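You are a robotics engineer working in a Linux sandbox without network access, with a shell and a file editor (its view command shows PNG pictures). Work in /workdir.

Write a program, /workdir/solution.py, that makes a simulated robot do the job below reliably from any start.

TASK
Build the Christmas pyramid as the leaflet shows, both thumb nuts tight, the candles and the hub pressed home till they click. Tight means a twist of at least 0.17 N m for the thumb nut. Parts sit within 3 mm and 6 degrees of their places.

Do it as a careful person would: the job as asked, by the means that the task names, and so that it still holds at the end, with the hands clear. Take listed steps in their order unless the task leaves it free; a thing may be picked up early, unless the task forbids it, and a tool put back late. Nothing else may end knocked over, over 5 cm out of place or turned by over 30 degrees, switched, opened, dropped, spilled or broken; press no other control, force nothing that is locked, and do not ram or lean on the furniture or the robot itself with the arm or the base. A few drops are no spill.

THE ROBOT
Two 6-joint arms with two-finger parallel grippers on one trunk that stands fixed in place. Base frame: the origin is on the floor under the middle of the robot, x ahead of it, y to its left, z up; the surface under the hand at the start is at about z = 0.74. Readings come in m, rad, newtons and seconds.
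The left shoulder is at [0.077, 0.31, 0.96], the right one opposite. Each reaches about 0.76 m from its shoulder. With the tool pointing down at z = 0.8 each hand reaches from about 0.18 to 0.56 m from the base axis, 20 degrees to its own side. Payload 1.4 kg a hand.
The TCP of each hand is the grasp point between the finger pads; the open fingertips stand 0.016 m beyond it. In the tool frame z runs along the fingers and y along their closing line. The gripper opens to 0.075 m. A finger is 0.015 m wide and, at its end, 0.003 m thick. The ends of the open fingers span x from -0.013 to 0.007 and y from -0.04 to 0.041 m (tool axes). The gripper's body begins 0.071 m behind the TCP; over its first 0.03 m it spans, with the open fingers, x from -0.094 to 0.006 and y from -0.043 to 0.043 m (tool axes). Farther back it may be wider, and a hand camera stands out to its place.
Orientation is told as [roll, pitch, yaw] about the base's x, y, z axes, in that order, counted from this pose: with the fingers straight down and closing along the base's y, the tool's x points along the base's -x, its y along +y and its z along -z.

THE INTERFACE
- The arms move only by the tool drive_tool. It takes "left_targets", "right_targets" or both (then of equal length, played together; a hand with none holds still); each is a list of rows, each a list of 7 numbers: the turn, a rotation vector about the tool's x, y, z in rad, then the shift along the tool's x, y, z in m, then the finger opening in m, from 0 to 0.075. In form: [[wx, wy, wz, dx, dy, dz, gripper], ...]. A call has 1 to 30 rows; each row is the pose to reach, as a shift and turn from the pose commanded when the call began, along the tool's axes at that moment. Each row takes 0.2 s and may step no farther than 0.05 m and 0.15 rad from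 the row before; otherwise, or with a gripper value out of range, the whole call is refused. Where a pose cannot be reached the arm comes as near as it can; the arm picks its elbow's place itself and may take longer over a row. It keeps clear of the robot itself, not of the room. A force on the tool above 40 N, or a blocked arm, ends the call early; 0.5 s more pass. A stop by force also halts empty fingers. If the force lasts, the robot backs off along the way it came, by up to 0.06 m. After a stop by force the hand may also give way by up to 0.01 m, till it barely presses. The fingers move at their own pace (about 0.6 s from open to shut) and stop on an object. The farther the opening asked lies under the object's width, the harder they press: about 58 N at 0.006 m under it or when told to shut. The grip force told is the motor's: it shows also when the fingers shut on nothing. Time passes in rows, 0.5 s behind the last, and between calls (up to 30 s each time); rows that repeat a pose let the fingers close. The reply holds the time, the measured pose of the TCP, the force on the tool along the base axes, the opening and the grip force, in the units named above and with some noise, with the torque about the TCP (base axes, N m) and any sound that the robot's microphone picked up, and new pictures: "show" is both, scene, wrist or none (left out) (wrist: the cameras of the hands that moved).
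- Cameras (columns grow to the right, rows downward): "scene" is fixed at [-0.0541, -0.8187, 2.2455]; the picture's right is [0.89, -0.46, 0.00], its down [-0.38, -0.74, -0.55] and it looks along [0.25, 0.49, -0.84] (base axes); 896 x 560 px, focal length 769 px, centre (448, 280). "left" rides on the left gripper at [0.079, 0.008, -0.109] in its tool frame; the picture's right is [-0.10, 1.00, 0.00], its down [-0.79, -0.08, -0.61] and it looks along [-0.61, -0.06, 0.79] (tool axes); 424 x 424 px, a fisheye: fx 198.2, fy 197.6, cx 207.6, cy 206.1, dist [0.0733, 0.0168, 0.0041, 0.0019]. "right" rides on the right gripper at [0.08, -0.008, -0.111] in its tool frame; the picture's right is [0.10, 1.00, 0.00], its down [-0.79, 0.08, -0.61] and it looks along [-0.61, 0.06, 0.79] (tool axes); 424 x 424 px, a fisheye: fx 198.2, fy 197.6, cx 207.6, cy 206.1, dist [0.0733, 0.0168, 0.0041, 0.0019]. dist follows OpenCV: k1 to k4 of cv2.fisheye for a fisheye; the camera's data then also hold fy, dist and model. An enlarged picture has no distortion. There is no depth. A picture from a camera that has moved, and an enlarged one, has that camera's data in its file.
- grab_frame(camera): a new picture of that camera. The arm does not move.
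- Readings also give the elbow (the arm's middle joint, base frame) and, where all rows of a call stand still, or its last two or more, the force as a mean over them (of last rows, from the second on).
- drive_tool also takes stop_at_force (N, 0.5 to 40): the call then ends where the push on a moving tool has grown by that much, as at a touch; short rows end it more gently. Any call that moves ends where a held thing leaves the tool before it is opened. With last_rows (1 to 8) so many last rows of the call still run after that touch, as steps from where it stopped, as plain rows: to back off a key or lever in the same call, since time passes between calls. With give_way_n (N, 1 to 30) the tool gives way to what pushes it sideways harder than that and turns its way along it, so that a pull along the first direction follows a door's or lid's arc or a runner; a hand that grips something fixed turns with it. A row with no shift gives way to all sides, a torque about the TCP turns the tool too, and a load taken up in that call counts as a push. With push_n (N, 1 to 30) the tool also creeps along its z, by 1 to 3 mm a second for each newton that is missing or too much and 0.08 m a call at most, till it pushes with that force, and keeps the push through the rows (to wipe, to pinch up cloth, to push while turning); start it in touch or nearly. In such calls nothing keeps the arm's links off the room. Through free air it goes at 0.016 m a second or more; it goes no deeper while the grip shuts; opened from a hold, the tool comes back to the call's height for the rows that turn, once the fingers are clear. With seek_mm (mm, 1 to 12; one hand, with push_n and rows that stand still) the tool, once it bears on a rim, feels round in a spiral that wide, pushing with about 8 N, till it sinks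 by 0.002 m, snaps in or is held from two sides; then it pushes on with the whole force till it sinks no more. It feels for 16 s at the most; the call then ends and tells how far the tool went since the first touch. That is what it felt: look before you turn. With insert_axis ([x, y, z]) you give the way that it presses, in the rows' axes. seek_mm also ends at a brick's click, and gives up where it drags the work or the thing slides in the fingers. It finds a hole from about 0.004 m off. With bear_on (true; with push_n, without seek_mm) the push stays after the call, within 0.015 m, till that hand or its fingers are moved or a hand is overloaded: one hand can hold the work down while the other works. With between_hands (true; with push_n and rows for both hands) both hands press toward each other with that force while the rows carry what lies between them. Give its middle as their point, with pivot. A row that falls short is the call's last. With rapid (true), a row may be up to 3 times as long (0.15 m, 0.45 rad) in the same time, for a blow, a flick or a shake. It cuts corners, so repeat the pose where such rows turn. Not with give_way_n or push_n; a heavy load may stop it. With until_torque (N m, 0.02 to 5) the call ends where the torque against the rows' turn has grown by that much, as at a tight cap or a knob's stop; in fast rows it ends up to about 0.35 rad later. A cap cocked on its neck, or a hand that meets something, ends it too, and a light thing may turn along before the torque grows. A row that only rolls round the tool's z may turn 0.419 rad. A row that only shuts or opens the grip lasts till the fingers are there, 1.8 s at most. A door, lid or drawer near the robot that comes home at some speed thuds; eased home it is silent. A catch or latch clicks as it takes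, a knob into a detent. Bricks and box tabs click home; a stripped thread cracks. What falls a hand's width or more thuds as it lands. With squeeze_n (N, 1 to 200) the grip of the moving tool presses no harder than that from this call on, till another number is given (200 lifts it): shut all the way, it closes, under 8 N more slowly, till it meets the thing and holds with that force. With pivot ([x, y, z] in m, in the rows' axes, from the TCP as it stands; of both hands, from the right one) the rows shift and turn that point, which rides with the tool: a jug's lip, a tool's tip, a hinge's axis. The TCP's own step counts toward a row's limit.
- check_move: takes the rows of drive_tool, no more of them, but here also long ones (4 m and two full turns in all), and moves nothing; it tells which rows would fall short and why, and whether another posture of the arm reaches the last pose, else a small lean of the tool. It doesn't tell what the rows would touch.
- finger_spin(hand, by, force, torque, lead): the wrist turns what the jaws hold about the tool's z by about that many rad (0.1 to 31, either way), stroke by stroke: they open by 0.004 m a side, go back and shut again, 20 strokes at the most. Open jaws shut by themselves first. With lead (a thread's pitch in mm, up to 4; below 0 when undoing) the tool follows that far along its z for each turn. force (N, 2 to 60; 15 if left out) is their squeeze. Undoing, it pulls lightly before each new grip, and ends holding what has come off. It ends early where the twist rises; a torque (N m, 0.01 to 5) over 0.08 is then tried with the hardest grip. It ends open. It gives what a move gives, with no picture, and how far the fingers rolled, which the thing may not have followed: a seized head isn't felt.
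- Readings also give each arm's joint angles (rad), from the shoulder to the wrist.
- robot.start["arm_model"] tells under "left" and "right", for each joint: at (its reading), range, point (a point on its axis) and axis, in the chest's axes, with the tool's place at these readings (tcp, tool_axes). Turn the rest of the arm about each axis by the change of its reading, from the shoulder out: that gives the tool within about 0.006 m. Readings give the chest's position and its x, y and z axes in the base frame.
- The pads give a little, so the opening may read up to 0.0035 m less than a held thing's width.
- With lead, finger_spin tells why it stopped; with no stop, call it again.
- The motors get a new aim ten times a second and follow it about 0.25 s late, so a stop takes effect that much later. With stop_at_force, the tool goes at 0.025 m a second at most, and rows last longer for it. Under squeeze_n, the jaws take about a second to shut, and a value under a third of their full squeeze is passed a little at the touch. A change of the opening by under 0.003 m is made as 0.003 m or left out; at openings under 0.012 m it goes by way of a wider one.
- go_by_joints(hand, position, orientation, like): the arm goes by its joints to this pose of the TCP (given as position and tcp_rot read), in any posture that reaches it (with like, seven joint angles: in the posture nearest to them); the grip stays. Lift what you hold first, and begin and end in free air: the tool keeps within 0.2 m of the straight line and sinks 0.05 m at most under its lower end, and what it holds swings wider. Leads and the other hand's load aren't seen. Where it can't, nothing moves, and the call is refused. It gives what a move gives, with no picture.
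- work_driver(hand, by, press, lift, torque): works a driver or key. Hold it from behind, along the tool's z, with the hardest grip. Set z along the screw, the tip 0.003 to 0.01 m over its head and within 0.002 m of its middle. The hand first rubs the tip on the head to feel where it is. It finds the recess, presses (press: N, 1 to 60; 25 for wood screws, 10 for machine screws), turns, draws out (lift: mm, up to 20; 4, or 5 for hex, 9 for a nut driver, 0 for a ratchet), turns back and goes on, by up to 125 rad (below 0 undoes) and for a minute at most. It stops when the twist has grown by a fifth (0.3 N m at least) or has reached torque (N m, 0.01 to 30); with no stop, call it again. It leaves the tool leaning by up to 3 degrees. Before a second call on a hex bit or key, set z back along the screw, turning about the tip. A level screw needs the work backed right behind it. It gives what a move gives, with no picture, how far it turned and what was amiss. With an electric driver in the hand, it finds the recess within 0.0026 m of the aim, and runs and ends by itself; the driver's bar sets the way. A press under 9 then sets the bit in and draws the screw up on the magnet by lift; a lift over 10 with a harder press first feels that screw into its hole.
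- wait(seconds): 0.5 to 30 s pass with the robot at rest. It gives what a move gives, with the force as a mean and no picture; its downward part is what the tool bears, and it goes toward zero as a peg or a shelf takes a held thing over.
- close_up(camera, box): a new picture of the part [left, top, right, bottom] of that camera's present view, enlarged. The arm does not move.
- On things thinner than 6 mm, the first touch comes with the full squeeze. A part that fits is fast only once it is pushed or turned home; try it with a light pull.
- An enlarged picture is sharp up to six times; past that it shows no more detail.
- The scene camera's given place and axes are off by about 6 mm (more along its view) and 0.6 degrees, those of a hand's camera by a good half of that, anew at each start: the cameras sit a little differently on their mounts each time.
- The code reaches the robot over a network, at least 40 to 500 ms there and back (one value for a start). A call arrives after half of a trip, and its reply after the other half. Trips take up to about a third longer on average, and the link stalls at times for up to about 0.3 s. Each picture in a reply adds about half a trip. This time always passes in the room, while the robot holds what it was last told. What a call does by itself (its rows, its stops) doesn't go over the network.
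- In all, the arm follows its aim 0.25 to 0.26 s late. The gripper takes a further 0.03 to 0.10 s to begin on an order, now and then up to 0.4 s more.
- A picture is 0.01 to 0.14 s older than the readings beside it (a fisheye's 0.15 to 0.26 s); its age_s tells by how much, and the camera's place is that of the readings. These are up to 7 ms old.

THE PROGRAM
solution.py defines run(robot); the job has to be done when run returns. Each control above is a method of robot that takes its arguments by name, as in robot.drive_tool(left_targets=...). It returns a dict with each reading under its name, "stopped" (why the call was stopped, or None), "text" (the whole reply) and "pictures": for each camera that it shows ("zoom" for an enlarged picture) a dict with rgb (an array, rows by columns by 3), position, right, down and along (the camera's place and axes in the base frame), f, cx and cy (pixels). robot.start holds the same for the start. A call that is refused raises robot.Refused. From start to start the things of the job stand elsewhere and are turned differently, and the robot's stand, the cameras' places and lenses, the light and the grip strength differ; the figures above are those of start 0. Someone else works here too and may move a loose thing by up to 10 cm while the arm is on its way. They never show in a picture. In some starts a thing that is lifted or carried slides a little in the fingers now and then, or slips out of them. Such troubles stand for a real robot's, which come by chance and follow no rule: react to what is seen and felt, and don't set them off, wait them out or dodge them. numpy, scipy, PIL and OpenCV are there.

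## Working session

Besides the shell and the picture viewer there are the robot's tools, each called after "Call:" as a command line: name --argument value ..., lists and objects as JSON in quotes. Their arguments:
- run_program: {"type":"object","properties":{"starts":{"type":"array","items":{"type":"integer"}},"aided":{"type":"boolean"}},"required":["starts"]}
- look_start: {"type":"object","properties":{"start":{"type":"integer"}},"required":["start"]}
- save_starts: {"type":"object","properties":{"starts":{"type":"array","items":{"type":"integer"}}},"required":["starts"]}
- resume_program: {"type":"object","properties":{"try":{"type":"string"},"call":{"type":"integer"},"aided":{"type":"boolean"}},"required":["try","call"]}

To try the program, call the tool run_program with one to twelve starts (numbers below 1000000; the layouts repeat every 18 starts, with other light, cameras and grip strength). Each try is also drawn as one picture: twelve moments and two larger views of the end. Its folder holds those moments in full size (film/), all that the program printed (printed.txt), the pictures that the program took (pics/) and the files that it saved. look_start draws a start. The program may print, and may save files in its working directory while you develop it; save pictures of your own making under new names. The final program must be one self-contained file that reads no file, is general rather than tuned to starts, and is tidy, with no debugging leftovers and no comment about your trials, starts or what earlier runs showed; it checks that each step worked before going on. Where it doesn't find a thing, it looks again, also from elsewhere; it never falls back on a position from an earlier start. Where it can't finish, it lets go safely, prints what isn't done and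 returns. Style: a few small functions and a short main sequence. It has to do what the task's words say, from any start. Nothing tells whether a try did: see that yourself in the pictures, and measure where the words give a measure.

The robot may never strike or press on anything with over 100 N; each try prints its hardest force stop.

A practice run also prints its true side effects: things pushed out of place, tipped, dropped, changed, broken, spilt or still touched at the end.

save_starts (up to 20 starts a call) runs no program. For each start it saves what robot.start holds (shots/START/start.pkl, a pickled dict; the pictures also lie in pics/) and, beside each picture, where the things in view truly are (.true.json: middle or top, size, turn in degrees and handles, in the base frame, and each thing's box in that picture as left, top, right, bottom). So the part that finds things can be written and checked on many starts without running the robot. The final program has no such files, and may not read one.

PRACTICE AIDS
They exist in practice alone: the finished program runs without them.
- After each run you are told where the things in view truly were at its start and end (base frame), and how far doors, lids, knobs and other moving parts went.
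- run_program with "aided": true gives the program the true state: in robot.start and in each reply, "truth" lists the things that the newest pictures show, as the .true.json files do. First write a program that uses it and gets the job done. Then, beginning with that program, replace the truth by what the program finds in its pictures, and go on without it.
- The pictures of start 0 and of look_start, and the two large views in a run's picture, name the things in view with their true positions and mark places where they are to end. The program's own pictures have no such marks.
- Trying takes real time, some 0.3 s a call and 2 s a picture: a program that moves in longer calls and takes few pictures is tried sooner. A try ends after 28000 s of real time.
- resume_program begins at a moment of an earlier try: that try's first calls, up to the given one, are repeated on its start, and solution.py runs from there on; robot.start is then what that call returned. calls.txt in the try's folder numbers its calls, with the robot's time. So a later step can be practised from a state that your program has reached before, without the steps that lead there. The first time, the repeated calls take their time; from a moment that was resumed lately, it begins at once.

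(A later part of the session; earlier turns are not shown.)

```bash
cd /workdir; ls; ls dev; wc -l dev/p*.py dev/devtools.py
```

```text
dev
mont.py
pics
runs
shots
solution.py
start0
__pycache__
build.py
devtools.py
dims.py
kin.py
meas.py
old_p9.py
old_vision.py
p01_maths.py
p02_shapes.py
p03_parts.py
p04_filter.py
p05_vision.py
p06_arm.py
p07_world.py
p09_plan.py
p10_work.py
pshapes.py
refit.py
sol.py
x1.py
x2.py
x3.py
x4.py
x5.py
x6.py
x7.py
xo.py
  100 dev/p01_maths.py
  115 dev/p02_shapes.py
   88 dev/p03_parts.py
  108 dev/p04_filter.py
  176 dev/p05_vision.py
  266 dev/p06_arm.py
  124 dev/p07_world.py
   97 dev/p09_plan.py
  240 dev/p10_work.py
   43 dev/pshapes.py
   84 dev/devtools.py
 1441 total
```

```bash
cd /workdir/dev; cat p01_maths.py p02_shapes.py p03_parts.py
```

```text
"""Builds the Christmas pyramid with two arms and their hand cameras.

Every part has a small solid model. Its edges are matched to the pictures in one
Kalman filter, which also learns how far the soft arms are from their readings.
"""
import os
os.environ.setdefault('OPENBLAS_NUM_THREADS', '1')
from functools import cache
from itertools import product
import cv2
import numpy as np
from numpy import cos, degrees, pi, radians, sin
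from numpy.linalg import inv, norm
from scipy.linalg import block_diag
from scipy.spatial import cKDTree
from scipy.spatial.transform import Rotation

cv2.setNumThreads(1)
MM = 1e-3
X, Y, Z = np.eye(3)
TABLE = 0.74
BOARD_TOP = TABLE + 16 * MM
RANDOM = np.random.default_rng(0)


class Trouble(Exception):
    """A step did not work."""


# ---------------------------------------------------------------- poses

def unit(v):
    v = np.asarray(v, float)
    return v / np.maximum(norm(v, axis=-1, keepdims=True), 1e-12)


def frame(rot=None, at=(0, 0, 0)):
    pose = np.eye(4)
    if rot is not None:
        pose[:3, :3] = rot
    pose[:3, 3] = at
    return pose


def rotation(vector):
    return cv2.Rodrigues(np.array(vector, float))[0]


def rotvec(pose):
    return Rotation.from_matrix(pose[:3, :3]).as_rotvec()


def twist_of(pose):
    return np.r_[rotvec(pose), pose[:3, 3]]


def turn(vector, about=(0, 0, 0)):
    rot = rotation(vector)
    return frame(rot, about - rot @ np.asarray(about, float))


def shift(vector):
    return frame(None, vector)


def apply(pose, points):
    return np.asarray(points, float) @ pose[:3, :3].T + pose[:3, 3]


def swing(a, b):
    """The smallest rotation vector that takes direction a to direction b."""
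    axis = np.cross(a, b)
    angle = np.arctan2(norm(axis), np.dot(a, b))
    return unit(axis if norm(axis) > 1e-9 else np.cross(a, (0.6, 0.8, 0.1))) * angle


def angle_between(a, b):
    return np.arccos(np.clip(np.dot(unit(a), unit(b)), -1, 1))


def adjoint(pose):
    """Maps a small turn and shift in a frame's own axes to a twist about the origin."""
    rot, out = pose[:3, :3], np.zeros((6, 6))
    out[:3, :3] = out[3:, 3:] = rot
    out[3:, :3] = np.cross(pose[:3, 3], rot.T).T
    return out


def blend(a, b, share):
    return frame(a[:3, :3] @ rotation(share * rotvec(inv(a) @ b)), a[:3, 3] + share * (b - a)[:3, 3])


def stride(a, b, length, angle):
    """How many steps of a given length and angle lie between two poses."""
    return max(norm((b - a)[:3, 3]) / length, norm(rotvec(inv(a) @ b)) / angle)


def spread(turns, shifts):
    """Six standard deviations, from degrees and millimetres."""
    return np.r_[radians(turns) * np.ones(3), MM * np.ones(3) * shifts]


# ---------------------------------------------------------------- shapes (sizes in mm)

# Mean and spread of each material's tone: log brightness, log red/green, log green/blue.
TONES = np.array([
    [-0.05, 0.00, 0.00, 0.30, 0.025, 0.025],   # table
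    [0.05, 0.25, 0.155, 0.28, 0.025, 0.035],   # pine
    [-0.10, 0.335, 0.285, 0.28, 0.03, 0.05],   # beech
    [-1.10, 1.35, 0.05, 0.40, 0.35, 0.25],     # red
    [-0.50, 0.39, 0.95, 0.42, 0.06, 0.33],     # gold
    [-0.45, 0.19, 0.10, 0.42, 0.06, 0.10],     # steel
    [-0.05, 0.16, -0.02, 0.30, 0.03, 0.04],    # snow
    [-0.20, 0.24, 0.11, 0.28, 0.035, 0.06],    # wax
    [-1.35, -0.60, 0.45, 0.35, 0.28, 0.17],    # fir
    [-0.70, 0.52, 0.52, 0.30, 0.07, 0.15],     # walnut
    [-1.40, 0.45, 0.35, 0.60, 0.45, 0.40],     # dark: burnt rims, holes
    [-1.60, 0.14, -0.03, 0.45, 0.12, 0.14],    # black
    [-0.15, 0.42, 0.70, 0.40, 0.10, 0.35],     # flame
    [0.00, 0.17, 0.01, 0.35, 0.035, 0.05]])    # paper
TABLETOP, PINE, BEECH, RED, GOLD, STEEL, SNOW, WAX, FIR, WALNUT, DARK, BLACK, FLAME, PAPER = range(14)


def circle(radius, z=0.0, at=(0, 0), sides=40):
    a = np.arange(sides) * 2 * pi / sides
    return np.c_[at[0] + radius * cos(a), at[1] + radius * sin(a), np.full(sides, z)]


def rectangle(x0, x1, y0, y1, z=0.0):
    return np.array([[x0, y0, z], [x1, y0, z], [x1, y1, z], [x0, y1, z]], float)


class Shape:
    """A solid made of convex slices, with points along its edges and over its faces."""

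    def __init__(self, step=1.5, spacing=2.5):
        self.step, self.spacing, self.edges, self.slices, self.skin = step, spacing, [], [], []

    def edge(self, a, b, normals, material, crease=False, hole=False):
        count = int(norm(b - a) / self.step + 0.6) or 1
        if norm(b - a) > 1e-6:
            points = (a + np.outer((np.arange(count) + 0.5) / count, b - a)) * MM
            facts = [*unit(b - a), *normals[0], *normals[1], material, crease, hole]
            self.edges.append(np.c_[points, np.tile(facts, (count, 1))])

    def cover(self, ring, other, normals, material):
        along, across = (np.linspace(0, 1, int(norm(d, axis=1).max() / self.spacing) + 2)[:, None, None]
                         for d in (np.roll(ring, -1, 0) - ring, other - ring))
        a, b = (r + along * (np.roll(r, -1, 0) - r) for r in (ring, other))
        points = (a + across[..., None] * (b - a)) * MM
        normals = np.broadcast_to(normals, points.shape).reshape(-1, 3)
        self.skin.append(np.c_[points.reshape(-1, 3), normals, np.full(len(normals), material)])

    def loft(self, rings, material, side=None, creases=()):
        """Joins rings that run anticlockwise, from the bottom up."""
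        rings, side = np.array(rings, float), material if side is None else side
        after = np.roll(rings, -1, 1)
        walls = unit(np.cross(after[1:] - rings[:-1], rings[1:] - after[:-1]))
        up = unit(np.cross(rings[-1], after[-1]).sum(0))
        faces = [np.tile(-up, (len(rings[0]), 1)), *walls, np.tile(up, (len(rings[0]), 1))]
        for k, ring in enumerate(rings):
            for i, corner in enumerate(ring):
                self.edge(corner, after[k, i], (faces[k][i], faces[k + 1][i]), side, k in creases)
                if k:
                    self.edge(rings[k - 1, i], corner, (faces[k][i - 1], faces[k][i]), side)
            if k and np.dot(ring[0] - rings[k - 1, 0], up) > 1e-6:
                normals = np.vstack([faces[k], up, -up])
                corners = np.vstack(rings[k - 1:k + 1]) * MM
                self.slices.append((np.c_[normals, (corners @ normals.T).max(0)], material, side))
                self.cover(rings[k - 1], ring, faces[k], side)
        for k in (0, -1):
            self.cover(rings[k], np.tile(rings[k].mean(0), (len(rings[k]), 1)), faces[k], material)
        return self

    def lathe(self, profile, material, at=(0, 0), sides=32, creases=()):
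        return self.loft([circle(r, z, at, sides) for r, z in profile], material, creases=creases)

    def box(self, x0, x1, y0, y1, z0, z1, material, pose=np.eye(4)):
        return self.loft([apply(pose, rectangle(x0, x1, y0, y1, z)) for z in (z0, z1)], material)

    def hole(self, outline, normal, material):
        for a, b in zip(outline, np.roll(outline, 1, 0)):
            self.edge(a, b, (normal, unit(outline.mean(0) - (a + b) / 2)), material, hole=True)
        return self

    def done(self):
        edges, skin = np.vstack(self.edges), np.vstack(self.skin)
        self.points, self.tangents, self.one, self.other = np.split(edges[:, :12], 4, axis=1)
        self.material, self.crease, self.is_hole = edges[:, 12].astype(int), *(edges[:, 13:].T > 0)
        most = max(len(s[0]) for s in self.slices)
        self.planes = np.array([np.vstack([p[:1]] * (most - len(p)) + [p]) for p, _, _ in self.slices], 'f4')
        self.paint = np.array([s[1:] for s in self.slices])
        self.middle = (skin[:, :3].min(0) + skin[:, :3].max(0)) / 2
        self.radius = norm(skin[:, :3] - self.middle, axis=1).max()
        cells = np.round(skin[:, :6] / ([self.spacing * MM] * 3 + [1.5] * 3))
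        self.skin = skin[np.unique(cells, axis=0, return_index=True)[1]]
        self.cloud = self.skin[:, :3]
        return self

    def cast(self, origin, rays):
        """How far each unit ray goes till it meets the solid, and what it meets."""
        reach, material = np.full(len(rays), np.inf), np.zeros(len(rays), int)
        offset = self.middle - origin
        near = np.flatnonzero(offset @ offset - np.maximum(rays @ offset, 0) ** 2 < self.radius ** 2)
        if len(near):
            normals = self.planes[..., :3]
            rate = np.tensordot(rays[near].astype('f4'), normals, (1, 2)) + np.float32(1e-9)
            crossing = (self.planes[..., 3] - normals @ origin.astype('f4')) / rate
            entries = np.where(rate < 0, crossing, np.float32(-9))
            entry = entries.max(2)
            entry[(entry > np.where(rate > 0, crossing, np.float32(9)).min(2)) | (entry < 0)] = np.inf
            first, rows = entry.argmin(1), np.arange(len(near))
            on_wall = entries[rows, first].argmax(1) < normals.shape[1] - 2
            reach[near], material[near] = entry[rows, first], self.paint[first, on_wall.astype(int)]
        return reach, material


def base_shape():
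    shape = Shape().lathe([(77.65, 0), (77.7, 12.7), (75.6, 15.5)], BEECH, sides=48)
    shape.lathe([(12, 15.5), (11, 28)], GOLD).hole(circle(3.15, 28, sides=16), Z, GOLD)
    for at in (-62, 62):
        shape.lathe([(2.93, 15.5), (2.93, 122.1), (1.7, 124)], STEEL, (0, at), 24)
        shape.lathe([(8.5, 15.5), (11.05, 28.8)], GOLD, (at, 0)).hole(circle(6.15, 28.8, (at, 0), 24), Z, GOLD)
    return shape


def turntable_shape():
    shape = Shape().lathe([(1.5, 0), (2.95, 1.9), (2.95, 132.1), (1.5, 134)], STEEL, sides=24)
    for at in circle(29, sides=3):
        shape.lathe([(11.1, 21.1), (5.1, 33.4), (8.55, 33.4), (2.8, 44.3), (6, 44.3), (0.5, 56.2)], FIR, at, 16)
    return shape.lathe([(43.6, 10.5), (43.6, 15)], SNOW, sides=48, creases=(1,))


def column_shape():
    half = [(9.2, -43), (9.9, -42.2), (9.9, -30), (7.8, -25.9), (9.4, -21), (7.4, -15.4)]
    shape = Shape().lathe(half + [(8.3, 0)] + [(r, -z) for r, z in half[::-1]], RED)
    return shape.hole(circle(3.6, 43, sides=16), Z, RED).hole(circle(3.6, -43, sides=16), -Z, RED)


def candle_shape():
    return Shape(1).lathe([(5.9, 0), (5.9, 50)], WAX).lathe([(1.6, 50), (3.25, 54.4), (0.6, 64)], FLAME)


def bar_shape():
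    corners = np.array([(1, 1), (-1, 1), (-1, -1), (1, -1)]) * (69.7, 5.75)
    outline = np.vstack([circle(6.15, 0, at, 32)[np.arange(8 * k, 8 * k + 9) % 32] for k, at in enumerate(corners)])
    shape = Shape().loft([outline - 5 * Z, outline + 5 * Z], WALNUT)
    for x, face in product((-62, 0, 62), (-1, 1)):
        shape.hole(circle(3.7, 5 * face, (x, 0), 16), face * Z, WALNUT)
    return shape


def nut_shape():
    shape = Shape(1, 2).lathe([(7.6, 0), (7.6, 3), (12.3, 7.2), (12.3, 18.8), (6, 25)], GOLD, creases=(0, 4))
    return shape.hole(circle(3, sides=16), -Z, GOLD)


def hub_shape():
    shape = Shape(1).lathe([(27, 0), (27, 16.2), (26, 17.2)], RED, sides=48)
    for k in range(6):
        shape.hole(apply(turn(Z * k * pi / 3), rectangle(15.85, 22.15, -3.15, 3.15, 17.2)), Z, RED)
    shape.lathe([(6.5, 17.2), (6.5, 35), (7.9, 40.1), (0.5, 50)], GOLD)
    return shape.hole(circle(3, sides=16), -Z, RED)


def vane_shape():
    shape = Shape(1.5, 2).box(-4, 37.5, -4.35, 4.35, 0, 16.1, BEECH)
    shape.loft([rectangle(-w, w, -w, w, z) for w, z in ((2, -11), (2.8, -9.8), (2.8, 0))], BEECH)
    blade = [(33.8, -7), (80, -20), (90, -14), (90, 14), (80, 20), (33.8, 7)]
    pitch = frame(rotation(X * pi / 6), 12 * Z)
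    return shape.loft([apply(pitch, np.c_[blade, [z] * 6]) for z in (-1.5, 1.5)], PINE, DARK, creases=(0, 1))


def board_shape():
    return Shape(3, 4).box(-139, 139, -105, 105, 0, 16, PINE)


def leaflet_shape():
    shape = Shape(5, 7).box(0, 2, -213, 213, 0, 298, PAPER, turn(Y * radians(28)))
    return shape.box(0, 174, -213, 213, 0, 2, PAPER)


def finger_shape(side):
    """A finger in the tool's axes, with its pad at y = 0."""
    levels = [(-63, -91, 10, 2.8, 22), (-51, -91, 9.8, 2.8, 21.5), (-44, -65, 9.3, 2.1, 19), (-34, -47, 8.7, 1.3, 15),
              (-18, -32, 7.7, 0, 9), (-2, -18, 6.9, 0, 5.2), (16, -5.5, 6, 0, 2.7)]
    return Shape(1, 4).loft([rectangle(x0, x1, *sorted((side * y0, side * y1)), z)
                             for z, x0, x1, y0, y1 in levels], BLACK)


def palm_shape(side):
    shape = Shape(9, 11).box(-98, 10, -43, 43, -89, -62, BLACK).box(-96, -76, -20, 20, -110, -89, BLACK)
    shape.lathe([(30, -200), (30, -89)], BLACK, (-44, 0), 16)
    return shape.box(-15, 76, 8 * side - 6, 8 * side + 6, -128, -116, BLACK)


def lens_shape(side):
    return Shape(9, 11).box(74, 100, 8 * side - 13, 8 * side + 13, -134, -108, BLACK)


SHAPES = {make.__name__[:-6]: make().done() for make in (
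    base_shape, turntable_shape, column_shape, candle_shape, bar_shape, nut_shape, hub_shape, vane_shape,
    board_shape, leaflet_shape)}
```

```bash
cd /workdir/dev; cat p04_filter.py p05_vision.py
```

```text
# ---------------------------------------------------------------- the filter

class Belief:
    """The joint covariance of all bodies' small errors."""

    def __init__(self):
        self.cov, self.bodies = np.zeros((0, 0)), []

    def add(self, body, doubt):
        self.cov = block_diag(self.cov, np.diag(np.square(doubt)))
        self.bodies.append(body)
        return slice(len(self.cov) - len(doubt), len(self.cov))

    def estimates(self):
        return [body.local for body in self.bodies]

    def step(self, estimates, change):
        for body, local in zip(self.bodies, estimates):
            body.local = body.stepped(local, change[body.slot])

    def absorb(self, estimates, link, information, pull):
        """Takes in a measurement of link @ errors that is given by its normal equations."""
        shared = self.cov @ link.T
        gain = shared @ inv(np.eye(len(link)) + information @ link @ shared)
        self.step(estimates, gain @ pull)
        self.cov -= gain @ information @ shared.T
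        self.cov = (self.cov + self.cov.T) / 2


class Body:
    """Something with an uncertain pose in the frame of its parent, or of the room."""

    def __init__(self, belief, local, doubt, parent=None):
        self.belief, self.local, self.parent = belief, local, parent
        self.slot = belief.add(self, doubt)

    @property
    def pose(self):
        return self.parent.pose @ self.local if self.parent else self.local

    def stepped(self, local, change):
        return local @ frame(rotation(change[:3]), change[3:])

    def twist(self):
        """How each error in the belief moves this body."""
        twist = self.parent.twist() if self.parent else np.zeros((6, len(self.belief.cov)))
        twist[:, self.slot] += adjoint(self.pose)
        return twist

    def link(self, other):
        """How each error moves this body against another one, in its own axes."""
        return adjoint(inv(self.pose)) @ (self.twist() - (other.twist() if other else 0))

    def loosen(self, doubt, about=None):
        axes = np.eye(6) if about is None else adjoint(inv(self.pose) @ about)
        self.belief.cov[self.slot, self.slot] += axes @ np.diag(np.square(doubt)) @ axes.T

    def fade(self, share):
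        self.belief.cov[self.slot] *= share
        self.belief.cov[:, self.slot] *= share

    def put(self, local, doubt, parent=None):
        self.local, self.parent = local, parent
        self.fade(0)
        self.loosen(doubt)

    def attach(self, parent):
        change = np.eye(len(self.belief.cov))
        change[self.slot] = self.link(parent)
        self.belief.cov = change @ self.belief.cov @ change.T
        self.local, self.parent = inv(parent.pose) @ self.pose if parent else self.pose, parent

    def tie(self, pose, doubt, other=None):
        """Takes in that the body is at this pose, as far as the doubt in its own axes allows."""
        weight = np.diag(doubt ** -2.0)
        self.belief.absorb(self.belief.estimates(), self.link(other), weight, weight @ twist_of(inv(self.pose) @ pose))


class Part(Body):
    def __init__(self, belief, kind, shape=None):
        super().__init__(belief, np.eye(4), np.zeros(6))
        self.kind, self.shape, self.known, self.fitted = kind, shape or SHAPES[kind], False, False

    @property
    def middle(self):
        return apply(self.pose, self.shape.middle)

    @property
    def cloud(self):
        return apply(self.pose, self.shape.cloud)

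    def unsettle(self, scale=1):
        """Allows for the ways in which the part may have moved unseen."""
        if self.kind in ('base', 'board', 'leaflet') and not self.parent:
            self.loosen(scale * spread((0.1, 0.1, 5), (5, 5, 0.1)))
        elif self.fitted:
            self.loosen(spread((1, 1, 12 * scale if self.kind == 'turntable' else 1), (0.3, 0.3, 1)))
            self.parent.unsettle(scale)
        elif self.parent:
            self.loosen(scale * spread((2, 7, 2), (3, 0.7, 4)), self.parent.pose)
        else:
            self.loosen(scale * spread(5, (4, 4, 2)), shift(self.middle))

    @property
    def solid(self):
        return self.shape, self.pose


# ---------------------------------------------------------------- pictures

def tone_of(rgb):
    red, green, blue = np.moveaxis(np.log(rgb + np.float32(8)), -1, 0)
    return np.stack([(red + green + blue) / 3, red - green, green - blue], -1)


def table_tone(rgb):
    """The tone of the green table top, against which all other tones are told."""
    tone = tone_of(cv2.blur(rgb, (5, 5)).astype('f4'))
    green = tone[(tone[..., 0] > 4.6) & (tone[..., 1] < -0.02) & (tone[..., 1] > -0.25)]
    return np.r_[5.14, np.median(green[:, 1:], axis=0)].astype('f4') if len(green) > 500 else None


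def likeness(tone, material):
    mean, width = TONES[material, :3], TONES[material, 3:] + (0, 0.02, 0.03)
    return (1 + np.square((tone - mean) / width).sum(-1) / 8) ** -2


class View:
    """One picture with its lens; the camera is a body whose pose the filter keeps."""

    def __init__(self, picture, camera=None, white=0):
        self.camera, self.white, self.rgb = camera, white, picture['rgb']
        self.focal = np.array([picture['f'], picture.get('fy', picture['f'])])
        self.centre = np.array([picture['cx'], picture['cy']]) - 0.5
        self.size = np.array(self.rgb.shape[1::-1])
        self.bend = np.array(picture['dist']) if picture.get('model') == 'fisheye' else None
        self.smooth = cv2.GaussianBlur(self.rgb.astype('f4'), (0, 0), 0.7)

    def warp(self, theta):
        return theta * np.polyval([*self.bend[::-1], 1], theta ** 2)

    def project(self, local):
        if self.bend is None:
            return self.centre + self.focal * local[..., :2] / np.maximum(local[..., 2:], 1e-3)
        off = np.hypot(local[..., :1], local[..., 1:2]) + 1e-12
        return self.centre + self.focal * local[..., :2] / off * self.warp(np.arctan2(off, local[..., 2:]))

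    def rays(self, pixels):
        flat = (pixels - self.centre) / self.focal
        if self.bend is None:
            return unit(np.c_[flat, np.ones(len(flat))])
        table = np.linspace(0, 1.6, 800)
        theta = np.interp(norm(flat, axis=1), self.warp(table), table)[:, None]
        return np.c_[unit(flat) * sin(theta), cos(theta)]

    def holds(self, pixels, margin=3):
        inside = ((pixels > margin) & (pixels < self.size - 1 - margin)).all(-1)
        return inside if self.bend is None else inside & (norm(pixels - self.centre, axis=-1) < 225)

    def colours(self, pixels):
        return cv2.remap(self.smooth, pixels.astype('f4'), None, cv2.INTER_LINEAR, borderMode=cv2.BORDER_REPLICATE)


def cast(solids, origin, rays):
    """Distance, material and number of the first solid along each ray; the table is number -1."""
    reach = np.where(rays[:, 2] < -0.02, (TABLE - origin[2]) / np.minimum(rays[:, 2], -0.02), 9.0)
    material, number = np.full(len(rays), TABLETOP), np.full(len(rays), -1)
    for k, (shape, pose) in enumerate(solids):
        found, paint = shape.cast(pose[:3, :3].T @ (origin - pose[:3, 3]), rays @ pose[:3, :3])
        nearer = found < reach
        reach[nearer], material[nearer], number[nearer] = found[nearer], paint[nearer], k
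    return reach, material, number


class Outline:
    """The edge points of one solid that a view should show, with their normals in the picture."""

    def __init__(self, view, shape, pose, solids):
        self.view, eye = view, view.camera.pose
        local = inv(eye) @ pose
        sight = unit(apply(inv(local), (0, 0, 0)) - shape.points)
        one, other = (np.einsum('ij,ij->i', normal, sight) for normal in (shape.one, shape.other))
        rim = (one * other < 0) & ~shape.is_hole
        keep = np.flatnonzero(rim | (np.where(shape.is_hole, one, np.minimum(one, other) * shape.crease) > 0.15))
        points = apply(local, shape.points[keep])
        pixels = view.project(points)
        seen = np.flatnonzero(view.holds(pixels) & (points[:, 2] > 0.02))
        gap = np.clip(np.ptp(pixels[seen], axis=0).max() / 35, 2, 8) if len(seen) else 1
        seen = seen[np.unique(np.round(pixels[seen] / gap) @ (1, 4096), return_index=True)[1]]
        keep, points, pixels = keep[seen], points[seen], pixels[seen]
        hole = shape.is_hole[keep]
        slope = np.stack([view.project(points + 1e-5 * axis) - pixels for axis in local[:3, :3].T], -1) / 1e-5
        along = np.einsum('nij,nj->ni', slope, shape.tangents[keep])
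        normal = unit(along[:, ::-1] * (1, -1))
        gain = np.einsum('ni,nij->nj', normal, slope)
        outward = shape.other[keep] + shape.one[keep] * ~hole[:, None]
        sign = np.where(np.einsum('nj,nj->n', gain, outward) < 0, -1, 1)[:, None]
        normal, gain, scale = normal * sign, gain * sign, norm(gain, axis=1)
        reach, behind, _ = cast(solids, eye[:3, 3], view.rays(pixels + 1.5 * normal) @ eye[:3, :3].T)
        slack = 0.5 * MM + np.where(rim[keep], 1.5, 7) / scale
        ok = (reach > norm(points, axis=1) - slack) & (norm(along, axis=1) > 0.25 * scale)
        self.index, self.pixels, self.normal, self.scale = keep[ok], pixels[ok], normal[ok], scale[ok]
        self.inside, self.outside = shape.material[self.index], np.where(hole, DARK, behind)[ok]
        self.rows = np.c_[np.cross(shape.points[self.index], gain[ok]), gain[ok]]
        self.sight = apply(inv(local), (0, 0, 0)) - shape.middle

    def edges(self, reach):
        """Where edges cross each normal within reach, in pixels, and how well they suit the outline."""
        steps, side = np.arange(-reach - 2, reach + 3), self.normal[:, None, ::-1] * (1, -1)
        line = self.pixels[:, None] + steps[:, None] * self.normal[:, None]
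        rgb = sum(self.view.colours(line + k * side) for k in (-1.2, 0, 1.2)) / 3
        tone = tone_of(rgb) - self.view.white
        rise = norm(rgb[:, 2:] - rgb[:, :-2], axis=-1)
        before, here, after = rise[:, :-2], rise[:, 1:-1], rise[:, 2:]
        peak = (here >= after) & (here > before)
        place = steps[2:-2] + peak * 0.5 * (before - after) / np.minimum(before - 2 * here + after, -1e-6)
        jump = norm((tone[:, 3:-1] - tone[:, 1:-3]) * (0.45, 1, 1), axis=-1)
        inside, outside = likeness(tone[:, :-4], self.inside[:, None]), likeness(tone[:, 4:], self.outside[:, None])
        return place, peak * np.clip((jump - 0.012) / 0.1, 0, 1) * (0.08 + inside) * (0.25 + 0.75 * outside)


def best_step(rows, strength, mean, cov, blur):
    """Samples the motions that the belief allows for the one that puts most points on edges."""
    values, vectors = np.linalg.eigh(cov)
    root = vectors * np.sqrt(np.maximum(values, 0))
    moves, reach = (rows @ root).astype('f4'), strength.shape[1] // 2
    starts = (rows @ mean + reach + 0.5).astype('f4')
    centre, width, lines = np.zeros(len(mean)), np.eye(len(mean)), np.arange(len(rows)) * (2 * reach + 1)
    for sigma in np.geomspace(max(blur, 1.3), 1.3, 5):
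        near = cv2.GaussianBlur(strength.astype('f4'), (0, 1), sigma, borderType=cv2.BORDER_CONSTANT)
        merit = np.log(0.06 + near * (2.5 * sigma)).ravel() * min(1, 60 / len(rows))
        tries = centre + RANDOM.standard_normal((500, len(mean))) @ width.T
        places = np.clip(starts + tries.astype('f4') @ moves.T, 0, 2 * reach).astype(int)
        score = merit[lines + places].sum(1) - 0.5 * np.square(tries).sum(1)
        best = tries[np.argsort(-score)[:25]]
        centre = (best.mean(0) + best[0]) / 2
        width = np.linalg.cholesky(0.85 * np.cov(best.T) + 0.15 * width @ width.T + 1e-9 * np.eye(len(mean)))
    return mean + root @ best[0]


class Fit:
    """The change of the estimates that lays a part's outline on the edges in a view."""

    def __init__(self, world, part, view):
        self.belief, self.part, self.before = world.belief, part, world.belief.estimates()
        self.change, self.expected = np.zeros(len(self.belief.cov)), 0
        for stage in range(5):
            self.outline, self.share, self.count = Outline(view, part.shape, part.pose, world.solids()), 0.0, 0
            self.expected = self.expected or len(self.outline.rows)
            if len(self.outline.rows) < 10 or self.improve(0.4 ** stage) < 0.7 + 0.3 * stage:
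                break
        self.belief.step(self.before, 0 * self.change)

    def improve(self, trust):
        outline, rows = self.outline, self.outline.rows
        self.link = self.part.link(outline.view.camera)
        shared = self.belief.cov @ self.link.T
        cov, mean = self.link @ shared, -self.link @ self.change
        doubt = trust * np.sqrt(np.mean(np.sum(rows @ cov * rows, axis=1)))
        place, strength = outline.edges(int(np.clip(4 * doubt, 5, 70)))
        step = best_step(rows, strength, mean * (trust == 1), cov * trust ** 2, doubt / 2) if doubt > 1.2 else 0 * mean
        noise = (0.5 ** 2 + (0.08 * MM * outline.scale) ** 2) * max(1, len(rows) / 30)
        for sigma in (2.2, 1.6, 1.2, 1.0, 1.0):
            match = strength * np.exp(-0.5 * np.square((place - (rows @ step)[:, None]) / sigma))
            total = match.sum(1)
            weight, offset = total / (total + 0.03), (match * place).sum(1) / (total + 1e-9)
            self.information = rows.T * (weight / noise) @ rows
            self.pull = rows.T @ (weight / noise * offset) - self.information @ mean
            gain = np.linalg.solve(np.eye(6) + self.information @ cov, self.pull)
            step = mean + cov @ gain
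        self.change = shared @ gain
        self.belief.step(self.before, self.change)
        plain = np.where(outline.inside == outline.outside, 0.3, 1)
        self.share, self.count = np.average(total / (total + 0.06), weights=plain), len(rows)
        self.surprise = np.sqrt(max(gain @ cov @ gain, 0))  #DEV
        return np.sqrt(np.mean(np.square(rows @ step)))

    def keep(self):
        """The models' sizes are not exact, so the distance from the camera counts for less."""
        depth = np.r_[0, 0, 0, self.outline.sight * 0.13 * MM / self.part.shape.radius]
        soften = inv(np.eye(6) + self.information @ (np.diag(spread(0.08, 0.08) ** 2) + np.outer(depth, depth)))
        self.belief.absorb(self.before, self.link, soften @ self.information, soften @ self.pull)
```

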